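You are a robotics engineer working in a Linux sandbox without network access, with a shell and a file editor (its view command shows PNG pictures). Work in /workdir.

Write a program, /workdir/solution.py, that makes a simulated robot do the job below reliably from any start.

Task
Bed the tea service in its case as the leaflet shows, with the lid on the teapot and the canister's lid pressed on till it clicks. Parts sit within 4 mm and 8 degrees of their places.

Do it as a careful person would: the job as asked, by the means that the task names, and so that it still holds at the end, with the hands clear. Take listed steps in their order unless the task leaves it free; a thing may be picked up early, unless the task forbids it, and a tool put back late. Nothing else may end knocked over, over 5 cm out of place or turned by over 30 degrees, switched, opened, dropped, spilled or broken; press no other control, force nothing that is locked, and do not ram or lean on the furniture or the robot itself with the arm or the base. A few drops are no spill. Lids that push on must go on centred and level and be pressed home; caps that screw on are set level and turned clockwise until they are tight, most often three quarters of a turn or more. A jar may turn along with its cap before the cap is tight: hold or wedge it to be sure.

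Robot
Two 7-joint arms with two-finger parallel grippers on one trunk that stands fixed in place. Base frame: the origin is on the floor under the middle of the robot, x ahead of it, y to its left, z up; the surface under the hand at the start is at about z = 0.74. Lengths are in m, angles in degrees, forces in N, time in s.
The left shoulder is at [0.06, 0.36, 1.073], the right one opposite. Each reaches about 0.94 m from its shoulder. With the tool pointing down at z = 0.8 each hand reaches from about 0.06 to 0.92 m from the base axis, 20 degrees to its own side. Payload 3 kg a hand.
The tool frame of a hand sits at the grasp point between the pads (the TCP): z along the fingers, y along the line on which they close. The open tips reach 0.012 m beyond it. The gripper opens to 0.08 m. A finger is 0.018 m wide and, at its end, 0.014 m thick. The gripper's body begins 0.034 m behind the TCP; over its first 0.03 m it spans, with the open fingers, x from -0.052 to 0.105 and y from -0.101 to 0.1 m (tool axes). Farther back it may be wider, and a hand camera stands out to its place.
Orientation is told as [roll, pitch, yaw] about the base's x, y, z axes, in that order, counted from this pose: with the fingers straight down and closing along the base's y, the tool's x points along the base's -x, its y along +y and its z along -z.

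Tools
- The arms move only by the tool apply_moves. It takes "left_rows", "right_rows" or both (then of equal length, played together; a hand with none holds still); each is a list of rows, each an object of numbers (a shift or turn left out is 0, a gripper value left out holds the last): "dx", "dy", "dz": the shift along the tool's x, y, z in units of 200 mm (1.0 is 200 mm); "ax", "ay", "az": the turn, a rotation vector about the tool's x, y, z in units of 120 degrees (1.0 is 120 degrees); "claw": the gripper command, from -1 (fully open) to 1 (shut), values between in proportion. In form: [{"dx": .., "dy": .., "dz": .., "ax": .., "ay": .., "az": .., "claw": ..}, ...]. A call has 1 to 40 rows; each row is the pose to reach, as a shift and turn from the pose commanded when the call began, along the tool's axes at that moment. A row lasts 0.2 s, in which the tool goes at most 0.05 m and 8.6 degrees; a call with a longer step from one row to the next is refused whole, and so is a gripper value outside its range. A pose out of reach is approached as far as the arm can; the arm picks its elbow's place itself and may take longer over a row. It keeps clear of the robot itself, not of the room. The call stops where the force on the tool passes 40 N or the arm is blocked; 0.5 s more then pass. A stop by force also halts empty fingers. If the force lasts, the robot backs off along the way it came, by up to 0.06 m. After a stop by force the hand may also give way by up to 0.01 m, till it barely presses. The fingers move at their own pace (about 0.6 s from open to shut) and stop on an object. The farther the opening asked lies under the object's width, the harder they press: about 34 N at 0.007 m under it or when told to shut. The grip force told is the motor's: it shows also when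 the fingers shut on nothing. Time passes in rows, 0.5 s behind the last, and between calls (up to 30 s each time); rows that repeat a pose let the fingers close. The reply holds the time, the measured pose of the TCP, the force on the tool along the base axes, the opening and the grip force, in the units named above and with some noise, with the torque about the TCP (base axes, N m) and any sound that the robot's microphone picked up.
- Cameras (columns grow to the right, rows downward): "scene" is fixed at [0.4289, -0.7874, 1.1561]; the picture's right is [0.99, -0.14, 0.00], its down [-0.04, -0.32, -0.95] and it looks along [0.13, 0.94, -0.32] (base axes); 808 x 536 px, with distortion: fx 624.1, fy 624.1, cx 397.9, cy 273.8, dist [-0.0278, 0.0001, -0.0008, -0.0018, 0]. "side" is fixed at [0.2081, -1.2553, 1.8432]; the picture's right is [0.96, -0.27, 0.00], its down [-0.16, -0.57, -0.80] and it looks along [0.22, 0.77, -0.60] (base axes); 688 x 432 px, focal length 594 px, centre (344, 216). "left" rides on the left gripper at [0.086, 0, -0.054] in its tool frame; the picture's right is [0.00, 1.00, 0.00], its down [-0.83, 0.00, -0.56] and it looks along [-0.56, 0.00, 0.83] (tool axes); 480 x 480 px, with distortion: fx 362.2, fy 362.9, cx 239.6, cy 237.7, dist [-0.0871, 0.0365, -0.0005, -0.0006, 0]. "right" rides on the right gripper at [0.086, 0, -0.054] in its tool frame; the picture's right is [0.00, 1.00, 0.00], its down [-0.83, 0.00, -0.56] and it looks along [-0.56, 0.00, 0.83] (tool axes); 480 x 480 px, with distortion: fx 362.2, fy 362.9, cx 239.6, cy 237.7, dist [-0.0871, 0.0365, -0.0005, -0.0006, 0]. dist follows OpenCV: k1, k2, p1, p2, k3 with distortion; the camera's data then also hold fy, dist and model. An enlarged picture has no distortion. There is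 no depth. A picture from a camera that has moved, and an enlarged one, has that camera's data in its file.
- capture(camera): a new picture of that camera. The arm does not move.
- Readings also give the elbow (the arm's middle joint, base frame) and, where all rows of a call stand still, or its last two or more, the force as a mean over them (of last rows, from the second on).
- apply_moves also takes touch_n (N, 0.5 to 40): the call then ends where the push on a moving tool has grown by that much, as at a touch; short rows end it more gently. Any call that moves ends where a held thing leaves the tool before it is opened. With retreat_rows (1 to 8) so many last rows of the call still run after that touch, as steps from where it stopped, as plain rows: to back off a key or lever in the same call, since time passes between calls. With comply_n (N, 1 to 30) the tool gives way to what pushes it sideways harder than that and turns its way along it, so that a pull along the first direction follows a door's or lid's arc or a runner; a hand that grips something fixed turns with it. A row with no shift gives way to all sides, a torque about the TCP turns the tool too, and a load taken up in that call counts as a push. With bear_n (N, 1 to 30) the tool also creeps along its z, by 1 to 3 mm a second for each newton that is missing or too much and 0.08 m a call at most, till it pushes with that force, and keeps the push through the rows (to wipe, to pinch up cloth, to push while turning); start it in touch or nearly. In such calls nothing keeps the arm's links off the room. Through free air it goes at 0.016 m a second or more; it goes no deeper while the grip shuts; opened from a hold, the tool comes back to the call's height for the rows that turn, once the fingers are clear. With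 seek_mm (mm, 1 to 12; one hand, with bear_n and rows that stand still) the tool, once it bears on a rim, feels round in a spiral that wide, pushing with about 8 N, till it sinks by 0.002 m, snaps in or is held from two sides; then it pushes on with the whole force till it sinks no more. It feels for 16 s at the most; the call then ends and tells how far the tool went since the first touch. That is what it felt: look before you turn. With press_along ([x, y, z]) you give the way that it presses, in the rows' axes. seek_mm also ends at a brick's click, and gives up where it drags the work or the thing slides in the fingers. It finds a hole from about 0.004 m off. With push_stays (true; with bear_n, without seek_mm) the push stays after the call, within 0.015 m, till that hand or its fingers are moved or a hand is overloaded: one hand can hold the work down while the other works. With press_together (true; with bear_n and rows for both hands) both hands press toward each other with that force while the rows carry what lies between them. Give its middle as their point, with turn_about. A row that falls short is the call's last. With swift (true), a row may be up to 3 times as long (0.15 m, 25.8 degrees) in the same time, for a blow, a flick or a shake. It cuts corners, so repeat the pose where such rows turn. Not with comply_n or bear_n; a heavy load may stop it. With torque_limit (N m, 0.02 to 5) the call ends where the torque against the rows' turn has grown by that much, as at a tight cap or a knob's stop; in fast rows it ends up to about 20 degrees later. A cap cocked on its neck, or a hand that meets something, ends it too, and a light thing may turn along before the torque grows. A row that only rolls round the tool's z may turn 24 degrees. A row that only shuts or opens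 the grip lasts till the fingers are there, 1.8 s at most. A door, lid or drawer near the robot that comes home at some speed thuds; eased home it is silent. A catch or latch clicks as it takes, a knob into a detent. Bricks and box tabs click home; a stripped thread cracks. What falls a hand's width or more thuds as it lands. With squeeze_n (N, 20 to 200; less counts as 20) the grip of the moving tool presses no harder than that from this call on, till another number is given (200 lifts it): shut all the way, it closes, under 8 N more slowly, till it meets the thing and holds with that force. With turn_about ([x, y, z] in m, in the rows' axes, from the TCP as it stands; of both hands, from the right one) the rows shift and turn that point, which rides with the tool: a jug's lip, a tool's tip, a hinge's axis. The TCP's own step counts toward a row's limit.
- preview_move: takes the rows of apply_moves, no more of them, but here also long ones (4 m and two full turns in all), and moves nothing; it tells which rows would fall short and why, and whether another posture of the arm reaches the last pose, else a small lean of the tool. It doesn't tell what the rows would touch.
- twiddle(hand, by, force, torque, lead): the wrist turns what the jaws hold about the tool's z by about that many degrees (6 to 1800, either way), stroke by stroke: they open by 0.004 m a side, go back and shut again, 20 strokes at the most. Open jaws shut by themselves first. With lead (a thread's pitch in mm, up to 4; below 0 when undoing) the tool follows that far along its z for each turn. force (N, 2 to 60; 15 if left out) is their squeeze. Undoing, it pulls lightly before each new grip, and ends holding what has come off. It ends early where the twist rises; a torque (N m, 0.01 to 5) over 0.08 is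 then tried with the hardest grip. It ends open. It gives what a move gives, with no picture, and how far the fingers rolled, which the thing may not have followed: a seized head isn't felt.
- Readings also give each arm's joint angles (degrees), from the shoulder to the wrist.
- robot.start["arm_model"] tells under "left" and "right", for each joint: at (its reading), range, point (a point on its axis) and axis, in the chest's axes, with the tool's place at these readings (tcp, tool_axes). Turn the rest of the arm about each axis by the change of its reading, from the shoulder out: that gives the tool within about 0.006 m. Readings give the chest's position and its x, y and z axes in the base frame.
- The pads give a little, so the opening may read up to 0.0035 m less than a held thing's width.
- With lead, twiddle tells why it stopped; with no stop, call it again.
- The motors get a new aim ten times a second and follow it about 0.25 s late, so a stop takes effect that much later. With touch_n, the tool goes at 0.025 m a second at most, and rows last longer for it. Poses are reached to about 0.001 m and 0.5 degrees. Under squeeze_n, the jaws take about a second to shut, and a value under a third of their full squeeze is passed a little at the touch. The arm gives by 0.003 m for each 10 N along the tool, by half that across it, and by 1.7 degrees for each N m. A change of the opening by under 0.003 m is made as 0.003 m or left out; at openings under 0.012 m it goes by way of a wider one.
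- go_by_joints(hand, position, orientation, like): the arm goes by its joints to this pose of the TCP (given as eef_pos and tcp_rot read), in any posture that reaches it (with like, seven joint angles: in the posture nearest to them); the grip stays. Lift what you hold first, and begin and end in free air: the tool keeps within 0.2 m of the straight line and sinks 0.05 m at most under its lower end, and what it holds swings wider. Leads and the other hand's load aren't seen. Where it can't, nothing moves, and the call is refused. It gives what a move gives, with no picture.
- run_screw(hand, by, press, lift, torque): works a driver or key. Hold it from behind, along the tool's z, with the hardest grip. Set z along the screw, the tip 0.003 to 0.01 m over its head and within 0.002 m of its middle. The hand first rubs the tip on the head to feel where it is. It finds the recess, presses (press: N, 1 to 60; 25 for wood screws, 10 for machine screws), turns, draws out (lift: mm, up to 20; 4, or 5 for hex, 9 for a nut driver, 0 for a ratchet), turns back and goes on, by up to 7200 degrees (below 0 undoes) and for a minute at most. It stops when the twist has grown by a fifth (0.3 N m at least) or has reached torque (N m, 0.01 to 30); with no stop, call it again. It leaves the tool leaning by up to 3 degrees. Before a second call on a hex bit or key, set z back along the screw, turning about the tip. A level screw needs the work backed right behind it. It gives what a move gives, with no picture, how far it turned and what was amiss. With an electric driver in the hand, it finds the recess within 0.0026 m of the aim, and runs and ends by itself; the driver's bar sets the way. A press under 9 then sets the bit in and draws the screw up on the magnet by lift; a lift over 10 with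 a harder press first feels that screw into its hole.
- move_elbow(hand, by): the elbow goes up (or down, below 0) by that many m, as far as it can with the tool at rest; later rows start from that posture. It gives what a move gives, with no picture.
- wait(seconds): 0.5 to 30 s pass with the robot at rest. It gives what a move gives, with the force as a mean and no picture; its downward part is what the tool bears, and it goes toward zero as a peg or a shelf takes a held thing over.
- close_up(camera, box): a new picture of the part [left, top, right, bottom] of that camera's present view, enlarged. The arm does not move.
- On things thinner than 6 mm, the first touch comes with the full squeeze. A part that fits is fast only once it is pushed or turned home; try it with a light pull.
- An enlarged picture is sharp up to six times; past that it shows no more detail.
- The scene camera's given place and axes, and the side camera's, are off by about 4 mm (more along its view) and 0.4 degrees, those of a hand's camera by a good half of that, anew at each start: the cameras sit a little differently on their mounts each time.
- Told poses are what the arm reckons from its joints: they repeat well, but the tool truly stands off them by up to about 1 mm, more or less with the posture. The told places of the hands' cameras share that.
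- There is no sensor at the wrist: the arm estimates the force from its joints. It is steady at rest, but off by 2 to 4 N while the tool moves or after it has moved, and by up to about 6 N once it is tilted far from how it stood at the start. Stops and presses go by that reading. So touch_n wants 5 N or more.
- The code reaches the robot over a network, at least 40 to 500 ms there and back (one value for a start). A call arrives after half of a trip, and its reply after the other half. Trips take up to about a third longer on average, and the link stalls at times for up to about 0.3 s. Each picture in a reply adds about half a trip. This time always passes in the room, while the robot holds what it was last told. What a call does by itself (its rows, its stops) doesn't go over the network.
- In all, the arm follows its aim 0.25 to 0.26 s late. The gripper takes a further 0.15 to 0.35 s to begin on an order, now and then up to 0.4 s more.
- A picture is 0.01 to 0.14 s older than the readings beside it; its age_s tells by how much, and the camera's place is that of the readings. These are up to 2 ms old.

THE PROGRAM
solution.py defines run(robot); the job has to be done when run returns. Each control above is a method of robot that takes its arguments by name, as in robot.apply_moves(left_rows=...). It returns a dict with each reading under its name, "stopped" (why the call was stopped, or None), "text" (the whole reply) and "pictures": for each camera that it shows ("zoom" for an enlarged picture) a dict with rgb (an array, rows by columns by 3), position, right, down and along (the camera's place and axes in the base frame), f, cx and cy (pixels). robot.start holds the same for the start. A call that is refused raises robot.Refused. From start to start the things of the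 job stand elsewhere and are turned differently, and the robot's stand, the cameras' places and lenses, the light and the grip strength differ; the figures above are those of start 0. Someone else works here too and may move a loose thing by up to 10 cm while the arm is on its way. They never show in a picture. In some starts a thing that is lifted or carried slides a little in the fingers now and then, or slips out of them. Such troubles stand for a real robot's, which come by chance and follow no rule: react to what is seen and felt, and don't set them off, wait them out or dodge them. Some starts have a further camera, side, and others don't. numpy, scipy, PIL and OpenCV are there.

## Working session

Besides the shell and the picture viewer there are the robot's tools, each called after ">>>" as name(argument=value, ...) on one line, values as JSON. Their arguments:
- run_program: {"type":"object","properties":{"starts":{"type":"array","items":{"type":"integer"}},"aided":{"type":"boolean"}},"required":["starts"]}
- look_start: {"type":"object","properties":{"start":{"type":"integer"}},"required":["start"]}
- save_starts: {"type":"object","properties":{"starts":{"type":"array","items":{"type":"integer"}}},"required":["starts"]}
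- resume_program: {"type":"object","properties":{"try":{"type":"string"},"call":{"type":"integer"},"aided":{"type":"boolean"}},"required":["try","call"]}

Start 0 reads:
t: 0.0
left_eef_pos: [0.4302, 0.3097, 1.0512]
left_tcp_rot: [0.0, 0.0, 0.1]
left_wrist_force: [0.0, 0.0, 0.0]
left_moment: [0.0, 0.0, 0.0]
left_gripper_width: 0.08
left_gripper_force: 0.1
left_joint angles: [4.0, -29.8, 3.6, 151.2, 2.1, 58.5, 6.1]
left_elbow: [-0.0251, 0.361, 1.388]
right_eef_pos: [0.6364, -0.1014, 1.0811]
right_tcp_rot: [0.0, 0.0, 0.0]
right_wrist_force: [0.0, 0.0, 0.0]
right_moment: [0.0, 0.0, 0.0]
right_gripper_width: 0.08
right_gripper_force: 0.0
right_joint angles: [18.9, 14.2, 5.9, 98.4, -1.6, 67.4, 25.2]
right_elbow: [0.2059, -0.3011, 1.3589]
chest position: [-0.0001, -0.0001, 1.073]
chest axes: [[1.0, 0.0, 0.0], [0.0, 1.0, 0.0], [0.0, 0.0, 1.0]]
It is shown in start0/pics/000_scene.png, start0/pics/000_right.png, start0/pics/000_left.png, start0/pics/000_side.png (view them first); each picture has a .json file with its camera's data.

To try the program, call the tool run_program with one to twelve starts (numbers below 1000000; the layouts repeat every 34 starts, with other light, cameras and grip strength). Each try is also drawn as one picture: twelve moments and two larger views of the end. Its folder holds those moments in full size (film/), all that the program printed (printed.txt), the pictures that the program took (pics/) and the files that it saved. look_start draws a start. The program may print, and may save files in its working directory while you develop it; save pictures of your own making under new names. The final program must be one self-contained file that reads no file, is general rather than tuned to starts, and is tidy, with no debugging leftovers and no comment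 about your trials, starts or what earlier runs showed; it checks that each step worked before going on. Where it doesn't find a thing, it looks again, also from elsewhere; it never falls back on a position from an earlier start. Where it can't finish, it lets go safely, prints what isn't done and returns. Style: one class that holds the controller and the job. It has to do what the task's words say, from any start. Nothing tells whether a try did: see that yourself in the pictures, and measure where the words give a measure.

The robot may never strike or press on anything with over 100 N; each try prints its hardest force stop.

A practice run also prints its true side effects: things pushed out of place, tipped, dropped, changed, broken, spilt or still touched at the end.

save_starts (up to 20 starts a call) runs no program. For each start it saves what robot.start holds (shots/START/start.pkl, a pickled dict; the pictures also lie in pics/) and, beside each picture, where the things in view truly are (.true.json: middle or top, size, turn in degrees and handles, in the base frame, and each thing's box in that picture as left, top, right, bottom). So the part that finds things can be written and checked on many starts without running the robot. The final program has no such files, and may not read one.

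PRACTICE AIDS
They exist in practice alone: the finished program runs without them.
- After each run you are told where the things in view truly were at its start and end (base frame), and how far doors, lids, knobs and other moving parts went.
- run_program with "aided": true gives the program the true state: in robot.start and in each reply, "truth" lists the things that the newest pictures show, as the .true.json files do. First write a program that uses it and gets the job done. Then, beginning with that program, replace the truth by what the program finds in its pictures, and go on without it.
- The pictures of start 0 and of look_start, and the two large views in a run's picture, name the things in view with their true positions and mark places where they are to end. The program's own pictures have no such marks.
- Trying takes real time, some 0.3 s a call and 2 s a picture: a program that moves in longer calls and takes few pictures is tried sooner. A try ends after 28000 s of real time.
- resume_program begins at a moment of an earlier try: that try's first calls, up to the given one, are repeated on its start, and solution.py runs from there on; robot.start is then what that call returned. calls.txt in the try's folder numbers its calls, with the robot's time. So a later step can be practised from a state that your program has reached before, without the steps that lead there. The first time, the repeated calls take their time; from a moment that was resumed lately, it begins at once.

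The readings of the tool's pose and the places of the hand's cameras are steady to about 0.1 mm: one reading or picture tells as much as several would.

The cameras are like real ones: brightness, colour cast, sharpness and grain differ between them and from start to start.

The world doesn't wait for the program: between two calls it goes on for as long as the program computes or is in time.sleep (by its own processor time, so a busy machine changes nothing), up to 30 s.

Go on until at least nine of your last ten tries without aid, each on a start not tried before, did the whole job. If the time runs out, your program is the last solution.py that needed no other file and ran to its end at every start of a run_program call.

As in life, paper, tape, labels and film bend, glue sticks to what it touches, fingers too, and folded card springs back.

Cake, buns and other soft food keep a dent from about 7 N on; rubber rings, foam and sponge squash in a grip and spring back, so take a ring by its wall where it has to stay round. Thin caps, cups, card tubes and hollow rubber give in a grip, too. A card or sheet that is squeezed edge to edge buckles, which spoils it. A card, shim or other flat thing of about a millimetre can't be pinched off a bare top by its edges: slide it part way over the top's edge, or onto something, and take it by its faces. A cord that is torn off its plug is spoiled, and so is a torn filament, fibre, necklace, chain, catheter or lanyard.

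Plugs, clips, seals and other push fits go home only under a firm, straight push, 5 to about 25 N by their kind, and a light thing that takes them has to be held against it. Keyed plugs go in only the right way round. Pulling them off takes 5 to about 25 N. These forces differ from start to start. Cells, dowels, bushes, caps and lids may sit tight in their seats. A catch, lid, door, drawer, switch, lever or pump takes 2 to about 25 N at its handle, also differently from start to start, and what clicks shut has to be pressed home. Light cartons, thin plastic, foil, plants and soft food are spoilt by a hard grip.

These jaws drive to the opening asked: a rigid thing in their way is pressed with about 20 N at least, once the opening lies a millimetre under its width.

```bash
cd /workdir; ls -laR . | head -50; nproc; free -g; python3 -c "import cv2, numpy, scipy; print(cv2.__version__, numpy.__version__, scipy.__version__)"
```

```text
.:
total 16
drwxr-xr-x  4 agent agent 4096 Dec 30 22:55 .
drwxr-xr-x 22 root  root  4096 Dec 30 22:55 ..
drwxr-xr-x  2 agent agent 4096 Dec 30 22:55 pics
drwxr-xr-x  3 agent agent 4096 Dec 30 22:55 start0

./pics:
total 8
drwxr-xr-x 2 agent agent 4096 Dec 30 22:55 .
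drwxr-xr-x 4 agent agent 4096 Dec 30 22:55 ..

./start0:
total 12
drwxr-xr-x 3 agent agent 4096 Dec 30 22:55 .
drwxr-xr-x 4 agent agent 4096 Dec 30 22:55 ..
drwxr-xr-x 2 agent agent 4096 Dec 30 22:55 pics

./start0/pics:
total 1680
drwxr-xr-x 2 agent agent   4096 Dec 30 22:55 .
drwxr-xr-x 3 agent agent   4096 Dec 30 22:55 ..
-rw-r--r-- 1 agent agent    272 Jan  1  1970 000_left.json
-rw-r--r-- 1 agent agent 297058 Jan  1  1970 000_left.png
-rw-r--r-- 1 agent agent    273 Jan  1  1970 000_right.json
-rw-r--r-- 1 agent agent 308521 Jan  1  1970 000_right.png
-rw-r--r-- 1 agent agent    279 Jan  1  1970 000_scene.json
-rw-r--r-- 1 agent agent 589001 Jan  1  1970 000_scene.png
-rw-r--r-- 1 agent agent    198 Jan  1  1970 000_side.json
-rw-r--r-- 1 agent agent 494851 Jan  1  1970 000_side.png
2
               total        used        free      shared  buff/cache   available
Mem:               3           0           3           0           0           3
Swap:              0           0           0
4.12.0 2.3.5 1.16.1
```

View /workdir/start0/pics/000_scene.png

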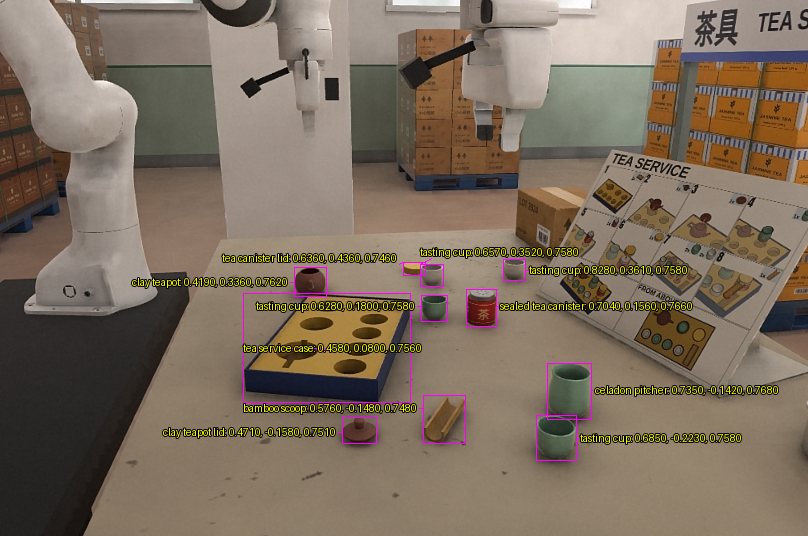

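View /workdir/start0/pics/000_right.png

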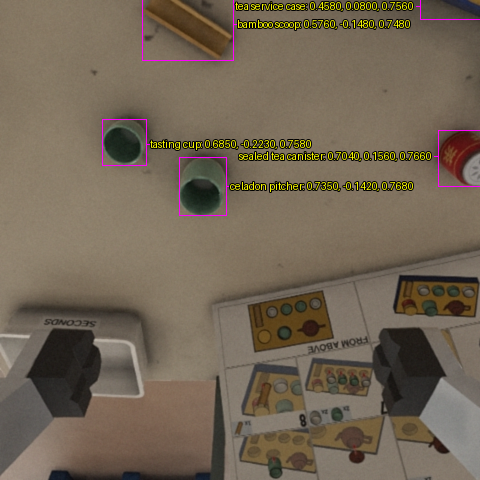

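View /workdir/start0/pics/000_left.png

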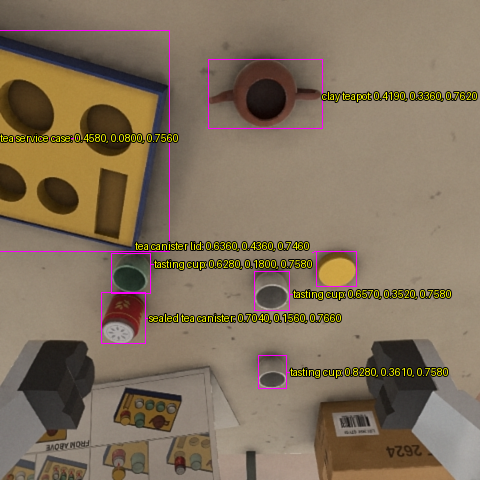

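View /workdir/start0/pics/000_side.png

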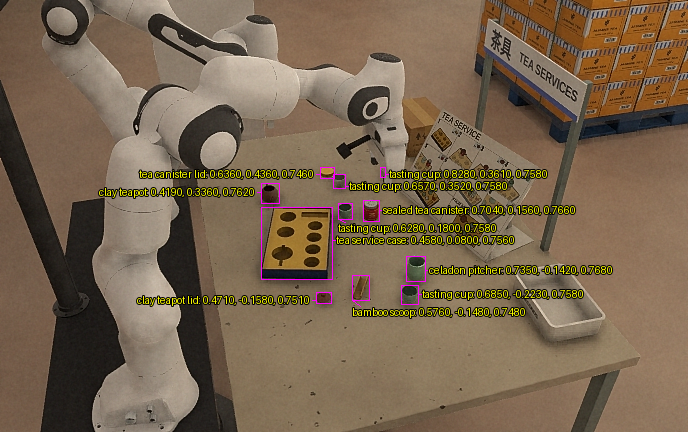

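>>> save_starts(starts=[0,1,2,3,4,5,6,7,8,9,10,11,12,13,14,15,16,17,18,19])

```text
shots/0: start.pkl, pics/000_scene.true.json, pics/000_right.true.json, pics/000_left.true.json, pics/000_side.true.json
shots/1: start.pkl, pics/000_scene.true.json, pics/000_right.true.json, pics/000_left.true.json, pics/000_side.true.json
shots/2: start.pkl, pics/000_scene.true.json, pics/000_right.true.json, pics/000_left.true.json, pics/000_side.true.json
shots/3: start.pkl, pics/000_scene.true.json, pics/000_right.true.json, pics/000_left.true.json, pics/000_side.true.json
shots/4: start.pkl, pics/000_scene.true.json, pics/000_right.true.json, pics/000_left.true.json, pics/000_side.true.json
shots/5: start.pkl, pics/000_scene.true.json, pics/000_right.true.json, pics/000_left.true.json, pics/000_side.true.json
shots/6: start.pkl, pics/000_scene.true.json, pics/000_right.true.json, pics/000_left.true.json, pics/000_side.true.json
shots/7: start.pkl, pics/000_scene.true.json, pics/000_right.true.json, pics/000_left.true.json, pics/000_side.true.json
shots/8: start.pkl, pics/000_scene.true.json, pics/000_right.true.json, pics/000_left.true.json, pics/000_side.true.json
shots/9: start.pkl, pics/000_scene.true.json, pics/000_right.true.json, pics/000_left.true.json, pics/000_side.true.json
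shots/10: start.pkl, pics/000_scene.true.json, pics/000_right.true.json, pics/000_left.true.json, pics/000_side.true.json
shots/11: start.pkl, pics/000_scene.true.json, pics/000_right.true.json, pics/000_left.true.json, pics/000_side.true.json
shots/12: start.pkl, pics/000_scene.true.json, pics/000_right.true.json, pics/000_left.true.json, pics/000_side.true.json
shots/13: start.pkl, pics/000_scene.true.json, pics/000_right.true.json, pics/000_left.true.json, pics/000_side.true.json
shots/14: start.pkl, pics/000_scene.true.json, pics/000_right.true.json, pics/000_left.true.json, pics/000_side.true.json
shots/15: start.pkl, pics/000_scene.true.json, pics/000_right.true.json, pics/000_left.true.json, pics/000_side.true.json
shots/16: start.pkl, pics/000_scene.true.json, pics/000_right.true.json, pics/000_left.true.json, pics/000_side.true.json
shots/17: start.pkl, pics/000_scene.true.json, pics/000_right.true.json, pics/000_left.true.json, pics/000_side.true.json
shots/18: start.pkl, pics/000_scene.true.json, pics/000_right.true.json, pics/000_left.true.json, pics/000_side.true.json
shots/19: start.pkl, pics/000_scene.true.json, pics/000_right.true.json, pics/000_left.true.json, pics/000_side.true.json
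```

```bash
cd /workdir; cat start0/pics/*.json; ls -R shots | head -40
```

```text
{"position": [0.3445, 0.309, 1.1055], "right": [-0.0007, 1.0, 0.0004], "down": [0.827, 0.0003, 0.5622], "along": [0.5622, 0.0007, -0.827], "f": 362.2, "cx": 239.6, "cy": 237.7, "fy": 362.9, "dist": [-0.0871, 0.0365, -0.0005, -0.0006, 0], "model": "radial", "age_s": 0.028}{"position": [0.5506, -0.1019, 1.1354], "right": [0.0003, 1.0, 0.0001], "down": [0.8269, -0.0003, 0.5624], "along": [0.5624, 0.0, -0.8269], "f": 362.2, "cx": 239.6, "cy": 237.7, "fy": 362.9, "dist": [-0.0871, 0.0365, -0.0005, -0.0006, 0], "model": "radial", "age_s": 0.045}{"position": [0.4289, -0.7874, 1.1561], "right": [0.9904, -0.1384, 0.0], "down": [-0.0449, -0.3215, -0.9459], "along": [0.1309, 0.9368, -0.3246], "f": 624.1, "cx": 397.9, "cy": 273.8, "fy": 624.1, "dist": [-0.0278, 0.0001, -0.0008, -0.0018, 0], "model": "radial", "age_s": 0.046}{"position": [0.2081, -1.2553, 1.8432], "right": [0.962, -0.2729, 0.0], "down": [-0.1627, -0.5736, -0.8028], "along": [0.2191, 0.7723, -0.5962], "f": 593.5, "cx": 344.0, "cy": 216.0, "age_s": 0.046}shots:
0
1
10
11
12
13
14
15
16
17
18
19
2
3
4
5
6
7
8
9

shots/0:
pics
start.pkl

shots/0/pics:
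000_left.json
000_left.png
000_left.true.json
000_right.json
000_right.png
000_right.true.json
000_scene.json
000_scene.png
000_scene.true.json
000_side.json
000_side.png
000_side.true.json
```

>>> save_starts(starts=[20,21,22,23,24,25,26,27,28,29,30,31,32,33])

```text
shots/20: start.pkl, pics/000_scene.true.json, pics/000_right.true.json, pics/000_left.true.json, pics/000_side.true.json
shots/21: start.pkl, pics/000_scene.true.json, pics/000_right.true.json, pics/000_left.true.json, pics/000_side.true.json
shots/22: start.pkl, pics/000_scene.true.json, pics/000_right.true.json, pics/000_left.true.json, pics/000_side.true.json
shots/23: start.pkl, pics/000_scene.true.json, pics/000_right.true.json, pics/000_left.true.json, pics/000_side.true.json
shots/24: start.pkl, pics/000_scene.true.json, pics/000_right.true.json, pics/000_left.true.json, pics/000_side.true.json
shots/25: start.pkl, pics/000_scene.true.json, pics/000_right.true.json, pics/000_left.true.json, pics/000_side.true.json
shots/26: start.pkl, pics/000_scene.true.json, pics/000_right.true.json, pics/000_left.true.json, pics/000_side.true.json
shots/27: start.pkl, pics/000_scene.true.json, pics/000_right.true.json, pics/000_left.true.json, pics/000_side.true.json
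shots/28: start.pkl, pics/000_scene.true.json, pics/000_right.true.json, pics/000_left.true.json, pics/000_side.true.json
shots/29: start.pkl, pics/000_scene.true.json, pics/000_right.true.json, pics/000_left.true.json, pics/000_side.true.json
shots/30: start.pkl, pics/000_scene.true.json, pics/000_right.true.json, pics/000_left.true.json, pics/000_side.true.json
shots/31: start.pkl, pics/000_scene.true.json, pics/000_right.true.json, pics/000_left.true.json, pics/000_side.true.json
shots/32: start.pkl, pics/000_scene.true.json, pics/000_right.true.json, pics/000_left.true.json, pics/000_side.true.json
shots/33: start.pkl, pics/000_scene.true.json, pics/000_right.true.json, pics/000_left.true.json, pics/000_side.true.json
```

```bash
cd /workdir; cat shots/0/pics/000_scene.true.json; echo; python3 -c "
import pickle
d=pickle.load(open('shots/0/start.pkl','rb'))
for k,v in d.items():
    if k=='pictures':
        for c,p in v.items(): print(c,{kk:(vv if kk!='rgb' else vv.shape) for kk,vv in p.items()})
    else: print(k,':',repr(v))
"
```

```text
{"time_s": 0.0, "things": [{"name": "tea service case", "centre": [0.458, 0.08, 0.756], "size": [0.29, 0.18, 0.033], "yaw": 73.0, "tilt": 0, "foot_top_z": [0.74, 0.773], "box": [243, 293, 410, 402]}, {"name": "clay teapot", "centre": [0.419, 0.336, 0.762], "size": [0.102, 0.057, 0.043], "yaw": -88.0, "tilt": 0, "foot_top_z": [0.74, 0.783], "box": [294, 267, 326, 296]}, {"name": "clay teapot lid", "centre": [0.471, -0.158, 0.751], "size": [0.04, 0.04, 0.023], "yaw": -59.0, "tilt": 0, "foot_top_z": [0.74, 0.763], "box": [342, 417, 376, 443]}, {"name": "celadon pitcher", "centre": [0.735, -0.142, 0.768], "size": [0.05, 0.049, 0.056], "yaw": 77.0, "tilt": 0, "foot_top_z": [0.74, 0.796], "box": [547, 363, 591, 419]}, {"name": "tasting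 cup", "centre": [0.828, 0.361, 0.758], "size": [0.043, 0.042, 0.035], "yaw": 142.0, "tilt": 0, "foot_top_z": [0.74, 0.775], "box": [503, 259, 525, 280]}, {"name": "tasting cup", "centre": [0.628, 0.18, 0.758], "size": [0.043, 0.042, 0.035], "yaw": 79.0, "tilt": 0, "foot_top_z": [0.74, 0.775], "box": [421, 295, 447, 321]}, {"name": "tasting cup", "centre": [0.685, -0.223, 0.758], "size": [0.043, 0.042, 0.035], "yaw": -157.0, "tilt": 0, "foot_top_z": [0.74, 0.775], "box": [536, 415, 576, 460]}, {"name": "tasting cup", "centre": [0.657, 0.352, 0.758], "size": [0.043, 0.042, 0.035], "yaw": -123.0, "tilt": 0, "foot_top_z": [0.74, 0.775], "box": [420, 264, 443, 286]}, {"name": "sealed tea canister", "centre": [0.704, 0.156, 0.766], "size": [0.048, 0.048, 0.052], "yaw": 38.0, "tilt": 0, "foot_top_z": [0.74, 0.792], "box": [466, 289, 496, 326]}, {"name": "bamboo scoop", "centre": [0.576, -0.148, 0.748], "size": [0.026, 0.08, 0.016], "yaw": -31.0, "tilt": 0, "foot_top_z": [0.74, 0.756], "box": [423, 395, 465, 443]}, {"name": "tea canister lid", "centre": [0.636, 0.436, 0.746], "size": [0.049, 0.049, 0.013], "yaw": -113.0, "tilt": 0, "foot_top_z": [0.74, 0.753], "box": [403, 262, 425, 275]}]}
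stopped : None
text : 't: 0.0\nleft_eef_pos: [0.4302, 0.3097, 1.0512]\nleft_tcp_rot: [0.0, 0.0, 0.1]\nleft_wrist_force: [0.0, 0.0, 0.0]\nleft_moment: [0.0, 0.0, 0.0]\nleft_gripper_width: 0.08\nleft_gripper_force: 0.1\nleft_joint angles: [4.0, -29.8, 3.6, 151.2, 2.1, 58.5, 6.1]\nleft_elbow: [-0.0251, 0.361, 1.388]\nright_eef_pos: [0.6364, -0.1014, 1.0811]\nright_tcp_rot: [0.0, 0.0, 0.0]\nright_wrist_force: [0.0, 0.0, 0.0]\nright_moment: [0.0, 0.0, 0.0]\nright_gripper_width: 0.08\nright_gripper_force: 0.0\nright_joint angles: [18.9, 14.2, 5.9, 98.4, -1.6, 67.4, 25.2]\nright_elbow: [0.2059, -0.3011, 1.3589]\nchest position: [-0.0001, -0.0001, 1.073]\nchest axes: [[1.0, 0.0, 0.0], [0.0, 1.0, 0.0], [0.0, 0.0, 1.0]]'
t : 0.0
left_eef_pos : [0.4302, 0.3097, 1.0512]
left_tcp_rot : [0.0, 0.0, 0.1]
left_wrist_force : [0.0, 0.0, 0.0]
left_moment : [0.0, 0.0, 0.0]
left_gripper_width : 0.08
left_gripper_force : 0.1
left_joint angles : [4.0, -29.8, 3.6, 151.2, 2.1, 58.5, 6.1]
left_elbow : [-0.0251, 0.361, 1.388]
right_eef_pos : [0.6364, -0.1014, 1.0811]
right_tcp_rot : [0.0, 0.0, 0.0]
right_wrist_force : [0.0, 0.0, 0.0]
right_moment : [0.0, 0.0, 0.0]
right_gripper_width : 0.08
right_gripper_force : 0.0
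right_joint angles : [18.9, 14.2, 5.9, 98.4, -1.6, 67.4, 25.2]
right_elbow : [0.2059, -0.3011, 1.3589]
chest position : [-0.0001, -0.0001, 1.073]
chest axes : [[1.0, 0.0, 0.0], [0.0, 1.0, 0.0], [0.0, 0.0, 1.0]]
scene {'position': array([ 0.4289, -0.7874,  1.1561]), 'right': array([ 0.9904, -0.1384,  0.    ]), 'down': array([-0.0449, -0.3215, -0.9459]), 'along': array([ 0.1309,  0.9368, -0.3246]), 'f': 624.1, 'cx': 397.9, 'cy': 273.8, 'fy': 624.1, 'dist': array([-0.0278,  0.0001, -0.0008, -0.0018,  0.    ]), 'model': 'radial', 'age_s': 0.046, 'rgb': (536, 808, 3)}
right {'position': array([ 0.5506, -0.1019,  1.1354]), 'right': array([3.e-04, 1.e+00, 1.e-04]), 'down': array([ 8.269e-01, -3.000e-04,  5.624e-01]), 'along': array([ 0.5624,  0.    , -0.8269]), 'f': 362.2, 'cx': 239.6, 'cy': 237.7, 'fy': 362.9, 'dist': array([-0.0871,  0.0365, -0.0005, -0.0006,  0.    ]), 'model': 'radial', 'age_s': 0.045, 'rgb': (480, 480, 3)}
left {'position': array([0.3445, 0.309 , 1.1055]), 'right': array([-7.e-04,  1.e+00,  4.e-04]), 'down': array([8.270e-01, 3.000e-04, 5.622e-01]), 'along': array([ 5.622e-01,  7.000e-04, -8.270e-01]), 'f': 362.2, 'cx': 239.6, 'cy': 237.7, 'fy': 362.9, 'dist': array([-0.0871,  0.0365, -0.0005, -0.0006,  0.    ]), 'model': 'radial', 'age_s': 0.028, 'rgb': (480, 480, 3)}
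side {'position': array([ 0.2081, -1.2553,  1.8432]), 'right': array([ 0.962 , -0.2729,  0.    ]), 'down': array([-0.1627, -0.5736, -0.8028]), 'along': array([ 0.2191,  0.7723, -0.5962]), 'f': 593.5, 'cx': 344.0, 'cy': 216.0, 'age_s': 0.046, 'rgb': (432, 688, 3)}
arm_model : {'left': {'at': [4.03, -29.75, 3.57, 151.21, 2.06, 58.48, 6.11], 'range': [[-164.0, 164.0], [-99.0, 99.0], [-164.0, 164.0], [6.0, 174.0], [-164.0, 164.0], [-33.0, 179.0], [-209.0, 119.0]], 'point': [[0.06, 0.36, 0.0], [0.06, 0.36, 0.0], [-0.0964, 0.371, 0.2743], [-0.0255, 0.3609, 0.3152], [0.3427, 0.3189, 0.1849], [0.3427, 0.3189, 0.1849], [0.4302, 0.3096, 0.078]], 'axis': [[0.0, 0.0, -1.0], [0.0703, 0.9975, 0.0], [0.495, -0.0349, -0.8682], [0.1241, 0.9918, 0.0309], [-0.848, 0.0898, 0.5223], [0.1055, 0.9944, 0.0002], [-0.0005, -0.0002, 1.0]], 'slides': [False, False, False, False, False, False, False], 'tcp': [0.4303, 0.3096, -0.022], 'tool_axes': [[-1.0, -0.001, -0.0005], [-0.001, 1.0, 0.0002], [0.0005, 0.0002, -1.0]]}, 'right': {'at': [18.89, 14.25, 5.85, 98.38, -1.56, 67.42, 25.15], 'range': [[-164.0, 164.0], [-99.0, 99.0], [-164.0, 164.0], [6.0, 174.0], [-164.0, 164.0], [-33.0, 179.0], [-209.0, 119.0]], 'point': [[0.06, -0.36, 0.0], [0.06, -0.36, 0.0], [0.1336, -0.3348, 0.3063], [0.2061, -0.3011, 0.2861], [0.5567, -0.1389, 0.215], [0.5567, -0.1389, 0.215], [0.6364, -0.1015, 0.108]], 'axis': [[0.0, 0.0, 1.0], [-0.3237, 0.9462, 0.0], [0.2329, 0.0797, 0.9692], [-0.4155, 0.9092, 0.0251], [0.8359, 0.3926, -0.3835], [-0.4251, 0.9051, 0.0], [0.0005, 0.0002, -1.0]], 'slides': [False, False, False, False, False, False, False], 'tcp': [0.6365, -0.1015, 0.008], 'tool_axes': [[-1.0, -0.0001, -0.0005], [-0.0001, 1.0, 0.0002], [0.0005, 0.0002, -1.0]]}}
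```

```bash
cd /workdir; mkdir -p view tools; python3 -c "
import pickle,json,numpy as np
from PIL import Image
for s in range(34):
    d=pickle.load(open(f'shots/{s}/start.pkl','rb'))
    t=json.load(open(f'shots/{s}/pics/000_scene.true.json'))['things']
    print(s, list(d['pictures']), d['left_eef_pos'], d['left_tcp_rot'], d['right_eef_pos'], d['right_tcp_rot'], np.round(d['pictures']['scene']['position'],2), d['pictures']['scene']['rgb'].shape, d['pictures']['left']['rgb'].shape,d['pictures']['left']['f'], d['chest position'])
for s in range(34):
    names={}
    for c in ['scene','left','right','side']:
        try: t=json.load(open(f'shots/{s}/pics/000_{c}.true.json'))['things']
        except: continue
        for x in t: names[(x['name'],tuple(x['centre']))]=x
    print('==',s)
    for x in names.values(): print('   ',x['name'],x['centre'],x['size'],x['yaw'],x['tilt'],x['foot_top_z'], [k for k in x if k not in ('name','centre','size','yaw','tilt','foot_top_z','box')])
" > view/all.txt; head -120 view/all.txt
```

```text
0 ['scene', 'right', 'left', 'side'] [0.4302, 0.3097, 1.0512] [0.0, 0.0, 0.1] [0.6364, -0.1014, 1.0811] [0.0, 0.0, 0.0] [ 0.43 -0.79  1.16] (536, 808, 3) (480, 480, 3) 362.2 [-0.0001, -0.0001, 1.073]
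1 ['scene', 'right', 'left', 'side'] [0.5092, 0.2663, 0.9882] [0.0, 0.1, -0.1] [0.5744, -0.1265, 1.0548] [0.0, 0.0, 0.0] [0.15 0.87 1.18] (536, 808, 3) (480, 480, 3) 362.2 [0.0001, -0.0, 1.0731]
2 ['scene', 'right', 'left', 'side'] [0.5904, 0.3635, 1.0866] [0.0, 0.0, 0.0] [0.5594, -0.1043, 1.0511] [-0.1, 0.0, 0.0] [0.09 0.84 1.09] (536, 808, 3) (480, 480, 3) 362.2 [-0.0001, -0.0, 1.0729]
3 ['scene', 'right', 'left', 'side'] [0.607, 0.265, 0.9912] [0.0, 0.0, 0.0] [0.486, -0.1766, 1.03] [0.0, 0.0, 0.0] [ 0.24 -0.87  1.09] (536, 808, 3) (480, 480, 3) 362.2 [0.0, -0.0001, 1.0729]
4 ['scene', 'right', 'left', 'side'] [0.5024, 0.2794, 1.0594] [0.0, 0.0, 0.0] [0.5941, -0.2482, 0.9908] [0.0, 0.1, 0.0] [0.17 0.87 1.3 ] (536, 808, 3) (480, 480, 3) 362.2 [-0.0001, -0.0001, 1.0732]
5 ['scene', 'right', 'left', 'side'] [0.6541, 0.198, 1.0368] [0.1, 0.0, 0.0] [0.5112, -0.1799, 1.0416] [0.0, 0.0, 0.0] [0.17 0.78 1.21] (536, 808, 3) (480, 480, 3) 362.2 [-0.0001, 0.0, 1.0728]
6 ['scene', 'right', 'left', 'side'] [0.6218, 0.215, 1.0406] [0.0, 0.0, 0.0] [0.5003, -0.2193, 1.0533] [0.0, 0.0, 0.0] [ 0.31 -0.87  1.25] (536, 808, 3) (480, 480, 3) 362.2 [-0.0001, 0.0, 1.0728]
7 ['scene', 'right', 'left', 'side'] [0.515, 0.1712, 1.066] [0.0, 0.0, 0.0] [0.5827, -0.299, 1.0748] [0.0, 0.0, -0.3] [0.27 0.93 1.08] (536, 808, 3) (480, 480, 3) 362.2 [-0.0002, -0.0001, 1.0729]
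8 ['scene', 'right', 'left', 'side'] [0.5147, 0.1714, 0.9916] [0.0, -0.1, -0.1] [0.4986, -0.3001, 1.0068] [0.0, 0.0, 0.0] [0.12 0.72 1.22] (536, 808, 3) (480, 480, 3) 362.2 [0.0, 0.0001, 1.0732]
9 ['scene', 'right', 'left', 'side'] [0.5608, 0.239, 1.0474] [0.0, 0.0, -0.1] [0.482, -0.206, 1.0283] [0.0, -0.1, 0.1] [ 0.3  -1.04  1.22] (536, 808, 3) (480, 480, 3) 362.2 [0.0001, 0.0001, 1.0731]
10 ['scene', 'right', 'left', 'side'] [0.4533, 0.261, 1.0245] [0.0, 0.0, 0.0] [0.5305, -0.2462, 1.0929] [0.0, 0.0, 0.0] [0.49 1.01 1.12] (536, 808, 3) (480, 480, 3) 362.2 [0.0, 0.0001, 1.0728]
11 ['scene', 'right', 'left', 'side'] [0.4927, 0.2621, 0.9987] [0.0, 0.0, 0.0] [0.5749, -0.2521, 1.0371] [0.0, 0.0, 0.0] [ 0.44 -0.8   1.13] (536, 808, 3) (480, 480, 3) 362.2 [-0.0, -0.0, 1.0729]
12 ['scene', 'right', 'left', 'side'] [0.4795, 0.0753, 1.0129] [0.0, -0.1, 0.0] [0.5232, -0.2922, 1.057] [0.0, 0.1, 0.0] [ 0.1  -0.78  1.12] (536, 808, 3) (480, 480, 3) 362.2 [-0.0001, -0.0002, 1.073]
13 ['scene', 'right', 'left', 'side'] [0.4737, 0.4543, 1.0857] [0.0, 0.0, 0.0] [0.4075, -0.0513, 1.0621] [0.0, 0.0, 0.0] [0.34 1.05 1.05] (536, 808, 3) (480, 480, 3) 362.2 [0.0, 0.0, 1.0731]
14 ['scene', 'right', 'left', 'side'] [0.5263, 0.3534, 1.0221] [0.0, 0.0, 0.0] [0.5969, -0.151, 1.0161] [0.0, 0.0, 0.0] [ 0.22 -1.02  1.26] (536, 808, 3) (480, 480, 3) 362.2 [0.0, 0.0001, 1.073]
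15 ['scene', 'right', 'left', 'side'] [0.4691, 0.2227, 1.0131] [0.0, 0.0, -0.1] [0.557, -0.2052, 1.0851] [0.0, 0.0, 0.0] [0.41 0.81 1.12] (536, 808, 3) (480, 480, 3) 362.2 [0.0001, 0.0001, 1.073]
16 ['scene', 'right', 'left', 'side'] [0.5315, 0.3224, 0.9908] [0.0, 0.1, 0.0] [0.573, -0.1537, 1.0078] [0.0, 0.0, 0.0] [ 0.23 -1.06  1.25] (536, 808, 3) (480, 480, 3) 362.2 [0.0, -0.0001, 1.0731]
17 ['scene', 'right', 'left', 'side'] [0.597, 0.3483, 0.996] [0.0, 0.0, 0.0] [0.4985, -0.1684, 1.056] [0.0, 0.0, 0.0] [ 0.3  -0.73  1.1 ] (536, 808, 3) (480, 480, 3) 362.2 [0.0, 0.0002, 1.073]
18 ['scene', 'right', 'left', 'side'] [0.521, 0.1747, 1.0538] [0.0, -0.2, 0.0] [0.5986, -0.2402, 1.0776] [0.0, 0.1, 0.1] [0.57 0.84 1.08] (536, 808, 3) (480, 480, 3) 362.2 [-0.0001, 0.0001, 1.073]
19 ['scene', 'right', 'left', 'side'] [0.5045, 0.1934, 1.0717] [0.0, 0.0, 0.0] [0.6012, -0.1769, 1.0176] [0.0, 0.0, 0.0] [0.34 0.94 1.15] (536, 808, 3) (480, 480, 3) 362.2 [-0.0001, 0.0, 1.0729]
20 ['scene', 'right', 'left', 'side'] [0.4991, 0.1471, 1.0616] [0.0, 0.0, 0.0] [0.5389, -0.2385, 0.9908] [0.0, 0.0, 0.0] [0.05 0.66 1.28] (536, 808, 3) (480, 480, 3) 362.2 [-0.0, -0.0001, 1.0732]
21 ['scene', 'right', 'left', 'side'] [0.468, 0.215, 0.9851] [0.0, 0.0, -0.1] [0.6393, -0.2609, 1.0418] [0.0, 0.0, 0.0] [0.34 0.97 1.08] (536, 808, 3) (480, 480, 3) 362.2 [0.0, 0.0, 1.073]
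22 ['scene', 'right', 'left', 'side'] [0.4627, 0.2534, 1.0154] [0.0, 0.0, 0.0] [0.6332, -0.1092, 1.0252] [0.0, 0.0, 0.0] [ 0.18 -1.09  1.23] (536, 808, 3) (480, 480, 3) 362.2 [-0.0002, 0.0001, 1.073]
23 ['scene', 'right', 'left', 'side'] [0.5633, 0.3075, 1.0937] [0.0, 0.1, 0.1] [0.6333, -0.107, 1.0531] [0.0, 0.0, 0.0] [-0.04  1.12  1.31] (536, 808, 3) (480, 480, 3) 362.2 [-0.0001, 0.0001, 1.0731]
24 ['scene', 'right', 'left', 'side'] [0.4983, 0.132, 0.9935] [0.0, 0.0, 0.0] [0.5631, -0.3794, 1.0717] [0.0, 0.0, 0.0] [-0.14 -1.08  1.14] (536, 808, 3) (480, 480, 3) 362.2 [-0.0002, 0.0, 1.0729]
25 ['scene', 'right', 'left', 'side'] [0.5255, 0.3137, 1.0758] [0.0, 0.1, 0.0] [0.6836, -0.1441, 1.0872] [0.0, 0.0, 0.0] [ 0.58 -0.8   1.2 ] (536, 808, 3) (480, 480, 3) 362.2 [0.0, 0.0, 1.0731]
26 ['scene', 'right', 'left', 'side'] [0.6637, 0.1567, 1.0787] [0.0, 0.0, 0.0] [0.6097, -0.2705, 1.0908] [0.0, 0.0, 0.0] [0.29 0.77 1.28] (536, 808, 3) (480, 480, 3) 362.2 [-0.0001, -0.0001, 1.0729]
27 ['scene', 'right', 'left', 'side'] [0.5034, 0.2864, 1.0114] [0.0, 0.0, 0.0] [0.6584, -0.2017, 1.063] [0.0, 0.1, -0.1] [0.32 0.86 1.29] (536, 808, 3) (480, 480, 3) 362.2 [0.0002, 0.0, 1.0731]
28 ['scene', 'right', 'left', 'side'] [0.4825, 0.2413, 1.0895] [0.0, 0.1, 0.0] [0.5995, -0.2681, 1.0238] [0.0, -0.1, 0.0] [ 0.14 -0.79  1.13] (536, 808, 3) (480, 480, 3) 362.2 [-0.0, 0.0001, 1.073]
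29 ['scene', 'right', 'left', 'side'] [0.6275, 0.2993, 1.0477] [0.0, 0.0, 0.0] [0.5079, -0.1447, 1.0371] [0.0, 0.0, 0.0] [ 0.47 -0.75  1.18] (536, 808, 3) (480, 480, 3) 362.2 [-0.0001, 0.0001, 1.0732]
30 ['scene', 'right', 'left', 'side'] [0.5578, 0.1659, 1.0745] [0.0, 0.0, 0.0] [0.5507, -0.2854, 1.0049] [0.0, 0.0, 0.0] [0.1  0.73 1.29] (536, 808, 3) (480, 480, 3) 362.2 [-0.0001, 0.0, 1.073]
31 ['scene', 'right', 'left', 'side'] [0.54, 0.1854, 1.0768] [0.0, 0.1, 0.0] [0.5957, -0.24, 1.0577] [0.0, 0.0, 0.0] [ 0.27 -0.82  1.27] (536, 808, 3) (480, 480, 3) 362.2 [-0.0002, 0.0001, 1.0728]
32 ['scene', 'right', 'left', 'side'] [0.4771, 0.272, 1.073] [0.1, 0.1, -0.1] [0.5405, -0.1951, 1.0195] [0.0, 0.0, 0.0] [0.31 0.86 1.25] (536, 808, 3) (480, 480, 3) 362.2 [-0.0, -0.0001, 1.0731]
33 ['scene', 'right', 'left', 'side'] [0.5057, 0.1874, 1.0634] [0.0, 0.0, 0.0] [0.5073, -0.1674, 1.0689] [0.0, 0.1, 0.1] [0.42 0.94 1.15] (536, 808, 3) (480, 480, 3) 362.2 [0.0001, -0.0001, 1.0731]
== 0
    tea service case [0.458, 0.08, 0.756] [0.29, 0.18, 0.033] 73.0 0 [0.74, 0.773] []
    clay teapot [0.419, 0.336, 0.762] [0.102, 0.057, 0.043] -88.0 0 [0.74, 0.783] []
    clay teapot lid [0.471, -0.158, 0.751] [0.04, 0.04, 0.023] -59.0 0 [0.74, 0.763] []
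    celadon pitcher [0.735, -0.142, 0.768] [0.05, 0.049, 0.056] 77.0 0 [0.74, 0.796] []
    tasting cup [0.828, 0.361, 0.758] [0.043, 0.042, 0.035] 142.0 0 [0.74, 0.775] []
    tasting cup [0.628, 0.18, 0.758] [0.043, 0.042, 0.035] 79.0 0 [0.74, 0.775] []
    tasting cup [0.685, -0.223, 0.758] [0.043, 0.042, 0.035] -157.0 0 [0.74, 0.775] []
    tasting cup [0.657, 0.352, 0.758] [0.043, 0.042, 0.035] -123.0 0 [0.74, 0.775] []
    sealed tea canister [0.704, 0.156, 0.766] [0.048, 0.048, 0.052] 38.0 0 [0.74, 0.792] []
    bamboo scoop [0.576, -0.148, 0.748] [0.026, 0.08, 0.016] -31.0 0 [0.74, 0.756] []
    tea canister lid [0.636, 0.436, 0.746] [0.049, 0.049, 0.013] -113.0 0 [0.74, 0.753] []
== 1
    tea service case [0.505, 0.115, 0.756] [0.29, 0.18, 0.033] -1.0 0 [0.74, 0.773] []
    clay teapot [0.769, 0.171, 0.762] [0.102, 0.057, 0.043] -94.0 0 [0.74, 0.783] []
    clay teapot lid [0.773, -0.085, 0.751] [0.04, 0.04, 0.023] -59.0 0 [0.74, 0.763] []
    celadon pitcher [0.696, -0.275, 0.768] [0.05, 0.049, 0.056] 142.0 0 [0.74, 0.796] []
    tasting cup [0.526, 0.282, 0.758] [0.043, 0.042, 0.035] 139.0 0 [0.74, 0.775] []
    tasting cup [0.506, -0.041, 0.758] [0.043, 0.042, 0.035] 112.0 0 [0.74, 0.775] []
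    tasting cup [0.306, -0.046, 0.758] [0.043, 0.042, 0.035] 167.0 0 [0.74, 0.775] []
    tasting cup [0.521, 0.372, 0.758] [0.043, 0.042, 0.035] 85.0 0 [0.74, 0.775] []
    sealed tea canister [0.605, -0.266, 0.766] [0.048, 0.048, 0.052] -85.0 0 [0.74, 0.792] []
    bamboo scoop [0.726, 0.063, 0.748] [0.026, 0.08, 0.016] -91.0 0 [0.74, 0.756] []
    tea canister lid [0.627, 0.373, 0.746] [0.049, 0.049, 0.013] 66.0 0 [0.74, 0.753] []
== 2
    tea service case [0.543, 0.332, 0.756] [0.29, 0.18, 0.033] 92.0 0 [0.74, 0.773] []
    clay teapot [0.765, 0.505, 0.762] [0.102, 0.057, 0.043] 163.0 0 [0.74, 0.783] []
    clay teapot lid [0.767, -0.125, 0.751] [0.04, 0.04, 0.023] 74.0 0 [0.74, 0.763] []
    celadon pitcher [0.782, 0.003, 0.768] [0.05, 0.049, 0.056] 58.0 0 [0.74, 0.796] []
    tasting cup [0.597, 0.089, 0.758] [0.043, 0.042, 0.035] -38.0 0 [0.74, 0.775] []
    tasting cup [0.699, -0.089, 0.758] [0.043, 0.042, 0.035] 157.0 0 [0.74, 0.775] []
    tasting cup [0.817, 0.224, 0.758] [0.043, 0.042, 0.035] -63.0 0 [0.74, 0.775] []
    tasting cup [0.854, 0.087, 0.758] [0.043, 0.042, 0.035] 113.0 0 [0.74, 0.775] []
    sealed tea canister [0.577, -0.081, 0.766] [0.048, 0.048, 0.052] 119.0 0 [0.74, 0.792] []
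    bamboo scoop [0.898, 0.35, 0.748] [0.026, 0.08, 0.016] -138.0 0 [0.74, 0.756] []
    tea canister lid [0.765, 0.344, 0.746] [0.049, 0.049, 0.013] 175.0 0 [0.74, 0.753] []
== 3
    tea service case [0.44, -0.055, 0.756] [0.29, 0.18, 0.033] -96.0 0 [0.74, 0.773] []
    clay teapot [0.405, 0.274, 0.762] [0.102, 0.057, 0.043] 156.0 0 [0.74, 0.783] []
    clay teapot lid [0.58, -0.409, 0.751] [0.04, 0.04, 0.023] 167.0 0 [0.74, 0.763] []
    celadon pitcher [0.552, -0.31, 0.768] [0.05, 0.049, 0.056] -5.0 0 [0.74, 0.796] []
    tasting cup [0.688, 0.261, 0.758] [0.043, 0.042, 0.035] -142.0 0 [0.74, 0.775] []
    tasting cup [0.47, -0.348, 0.758] [0.043, 0.042, 0.035] -165.0 0 [0.74, 0.775] []
    tasting cup [0.662, -0.188, 0.758] [0.043, 0.042, 0.035] 128.0 0 [0.74, 0.775] []
    tasting cup [0.605, 0.377, 0.758] [0.043, 0.042, 0.035] -165.0 0 [0.74, 0.775] []
    sealed tea canister [0.632, 0.02, 0.766] [0.048, 0.048, 0.052] -105.0 0 [0.74, 0.792] []
    bamboo scoop [0.758, 0.075, 0.748] [0.026, 0.08, 0.016] 72.0 0 [0.74, 0.756] []
    tea canister lid [0.593, 0.269, 0.746] [0.049, 0.049, 0.013] -152.0 0 [0.74, 0.753] []
== 4
    tea service case [0.522, 0.066, 0.756] [0.29, 0.18, 0.033] 116.0 0 [0.74, 0.773] []
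    clay teapot [0.495, 0.303, 0.762] [0.102, 0.057, 0.043] -10.0 0 [0.74, 0.783] []
    clay teapot lid [0.516, -0.27, 0.751] [0.04, 0.04, 0.023] 13.0 0 [0.74, 0.763] []
    celadon pitcher [0.815, -0.248, 0.768] [0.05, 0.049, 0.056] -144.0 0 [0.74, 0.796] []
    tasting cup [0.751, 0.164, 0.758] [0.043, 0.042, 0.035] 7.0 0 [0.74, 0.775] []
    tasting cup [0.396, -0.206, 0.758] [0.043, 0.042, 0.035] -105.0 0 [0.74, 0.775] []
    tasting cup [0.601, -0.19, 0.758] [0.043, 0.042, 0.035] 142.0 0 [0.74, 0.775] []
    tasting cup [0.73, 0.459, 0.758] [0.043, 0.042, 0.035] -116.0 0 [0.74, 0.775] []
    sealed tea canister [0.732, 0.032, 0.766] [0.048, 0.048, 0.052] -3.0 0 [0.74, 0.792] []
    bamboo scoop [0.747, -0.109, 0.748] [0.026, 0.08, 0.016] 172.0 0 [0.74, 0.756] []
    tea canister lid [0.793, 0.294, 0.746] [0.049, 0.049, 0.013] -24.0 0 [0.74, 0.753] []
== 5
    tea service case [0.59, 0.0, 0.756] [0.29, 0.18, 0.033] -90.0 0 [0.74, 0.773] []
    clay teapot [0.799, 0.306, 0.762] [0.102, 0.057, 0.043] -125.0 0 [0.74, 0.783] []
    clay teapot lid [0.75, -0.281, 0.751] [0.04, 0.04, 0.023] 6.0 0 [0.74, 0.763] []
    celadon pitcher [0.666, -0.326, 0.768] [0.05, 0.049, 0.056] 40.0 0 [0.74, 0.796] []
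    tasting cup [0.652, 0.282, 0.758] [0.043, 0.042, 0.035] 21.0 0 [0.74, 0.775] []
    tasting cup [0.458, -0.396, 0.758] [0.043, 0.042, 0.035] -174.0 0 [0.74, 0.775] []
    tasting cup [0.422, -0.264, 0.758] [0.043, 0.042, 0.035] 177.0 0 [0.74, 0.775] []
    tasting cup [0.411, 0.15, 0.758] [0.043, 0.042, 0.035] 92.0 0 [0.74, 0.775] []
    sealed tea canister [0.757, -0.079, 0.766] [0.048, 0.048, 0.052] -138.0 0 [0.74, 0.792] []
    bamboo scoop [0.632, -0.241, 0.748] [0.026, 0.08, 0.016] -70.0 0 [0.74, 0.756] []
    tea canister lid [0.741, 0.207, 0.746] [0.049, 0.049, 0.013] -178.0 0 [0.74, 0.753] []
== 6
    tea service case [0.587, 0.017, 0.756] [0.29, 0.18, 0.033] -174.0 0 [0.74, 0.773] []
    clay teapot [0.573, 0.222, 0.762] [0.102, 0.057, 0.043] -17.0 0 [0.74, 0.783] []
    clay teapot lid [0.696, -0.136, 0.751] [0.04, 0.04, 0.023] 45.0 0 [0.74, 0.763] []
    celadon pitcher [0.899, -0.365, 0.768] [0.05, 0.049, 0.056] -55.0 0 [0.74, 0.796] []
    tasting cup [0.892, 0.14, 0.758] [0.043, 0.042, 0.035] 120.0 0 [0.74, 0.775] []
    tasting cup [0.798, -0.15, 0.758] [0.043, 0.042, 0.035] -76.0 0 [0.74, 0.775] []
    tasting cup [0.483, -0.269, 0.758] [0.043, 0.042, 0.035] -33.0 0 [0.74, 0.775] []
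    tasting cup [0.761, 0.356, 0.758] [0.043, 0.042, 0.035] -178.0 0 [0.74, 0.775] []
    sealed tea canister [0.753, -0.315, 0.766] [0.048, 0.048, 0.052] 74.0 0 [0.74, 0.792] []
    bamboo scoop [0.797, 0.07, 0.748] [0.026, 0.08, 0.016] -4.0 0 [0.74, 0.756] []
    tea canister lid [0.778, 0.226, 0.746] [0.049, 0.049, 0.013] -119.0 0 [0.74, 0.753] []
== 7
    tea service case [0.568, 0.075, 0.756] [0.29, 0.18, 0.033] -8.0 0 [0.74, 0.773] []
```

```bash
cd /workdir; python3 -c "
import pickle,json,numpy as np
from PIL import Image
for k in range(0,34,6):
    W=Image.new('RGB',(1800,1200))
    for i,s in enumerate(range(k,min(k+6,34))):
        d=pickle.load(open(f'shots/{s}/start.pkl','rb'))
        im=Image.fromarray(d['pictures']['scene']['rgb']); im.thumbnail((900,400*3//2))
        im=im.resize((600,400))
        W.paste(im,((i%3)*600,(i//3)*600))
        for j,c in enumerate(['left','right']):
            W.paste(Image.fromarray(d['pictures'][c]['rgb']).resize((200,200)),((i%3)*600+200*j,(i//3)*600+400))
        if 'side' in d['pictures']: W.paste(Image.fromarray(d['pictures']['side']['rgb']).resize((200,140)),((i%3)*600+400,(i//3)*600+400))
    W.save(f'view/sheet{k}.png')
"
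```

```text
(no output)
```

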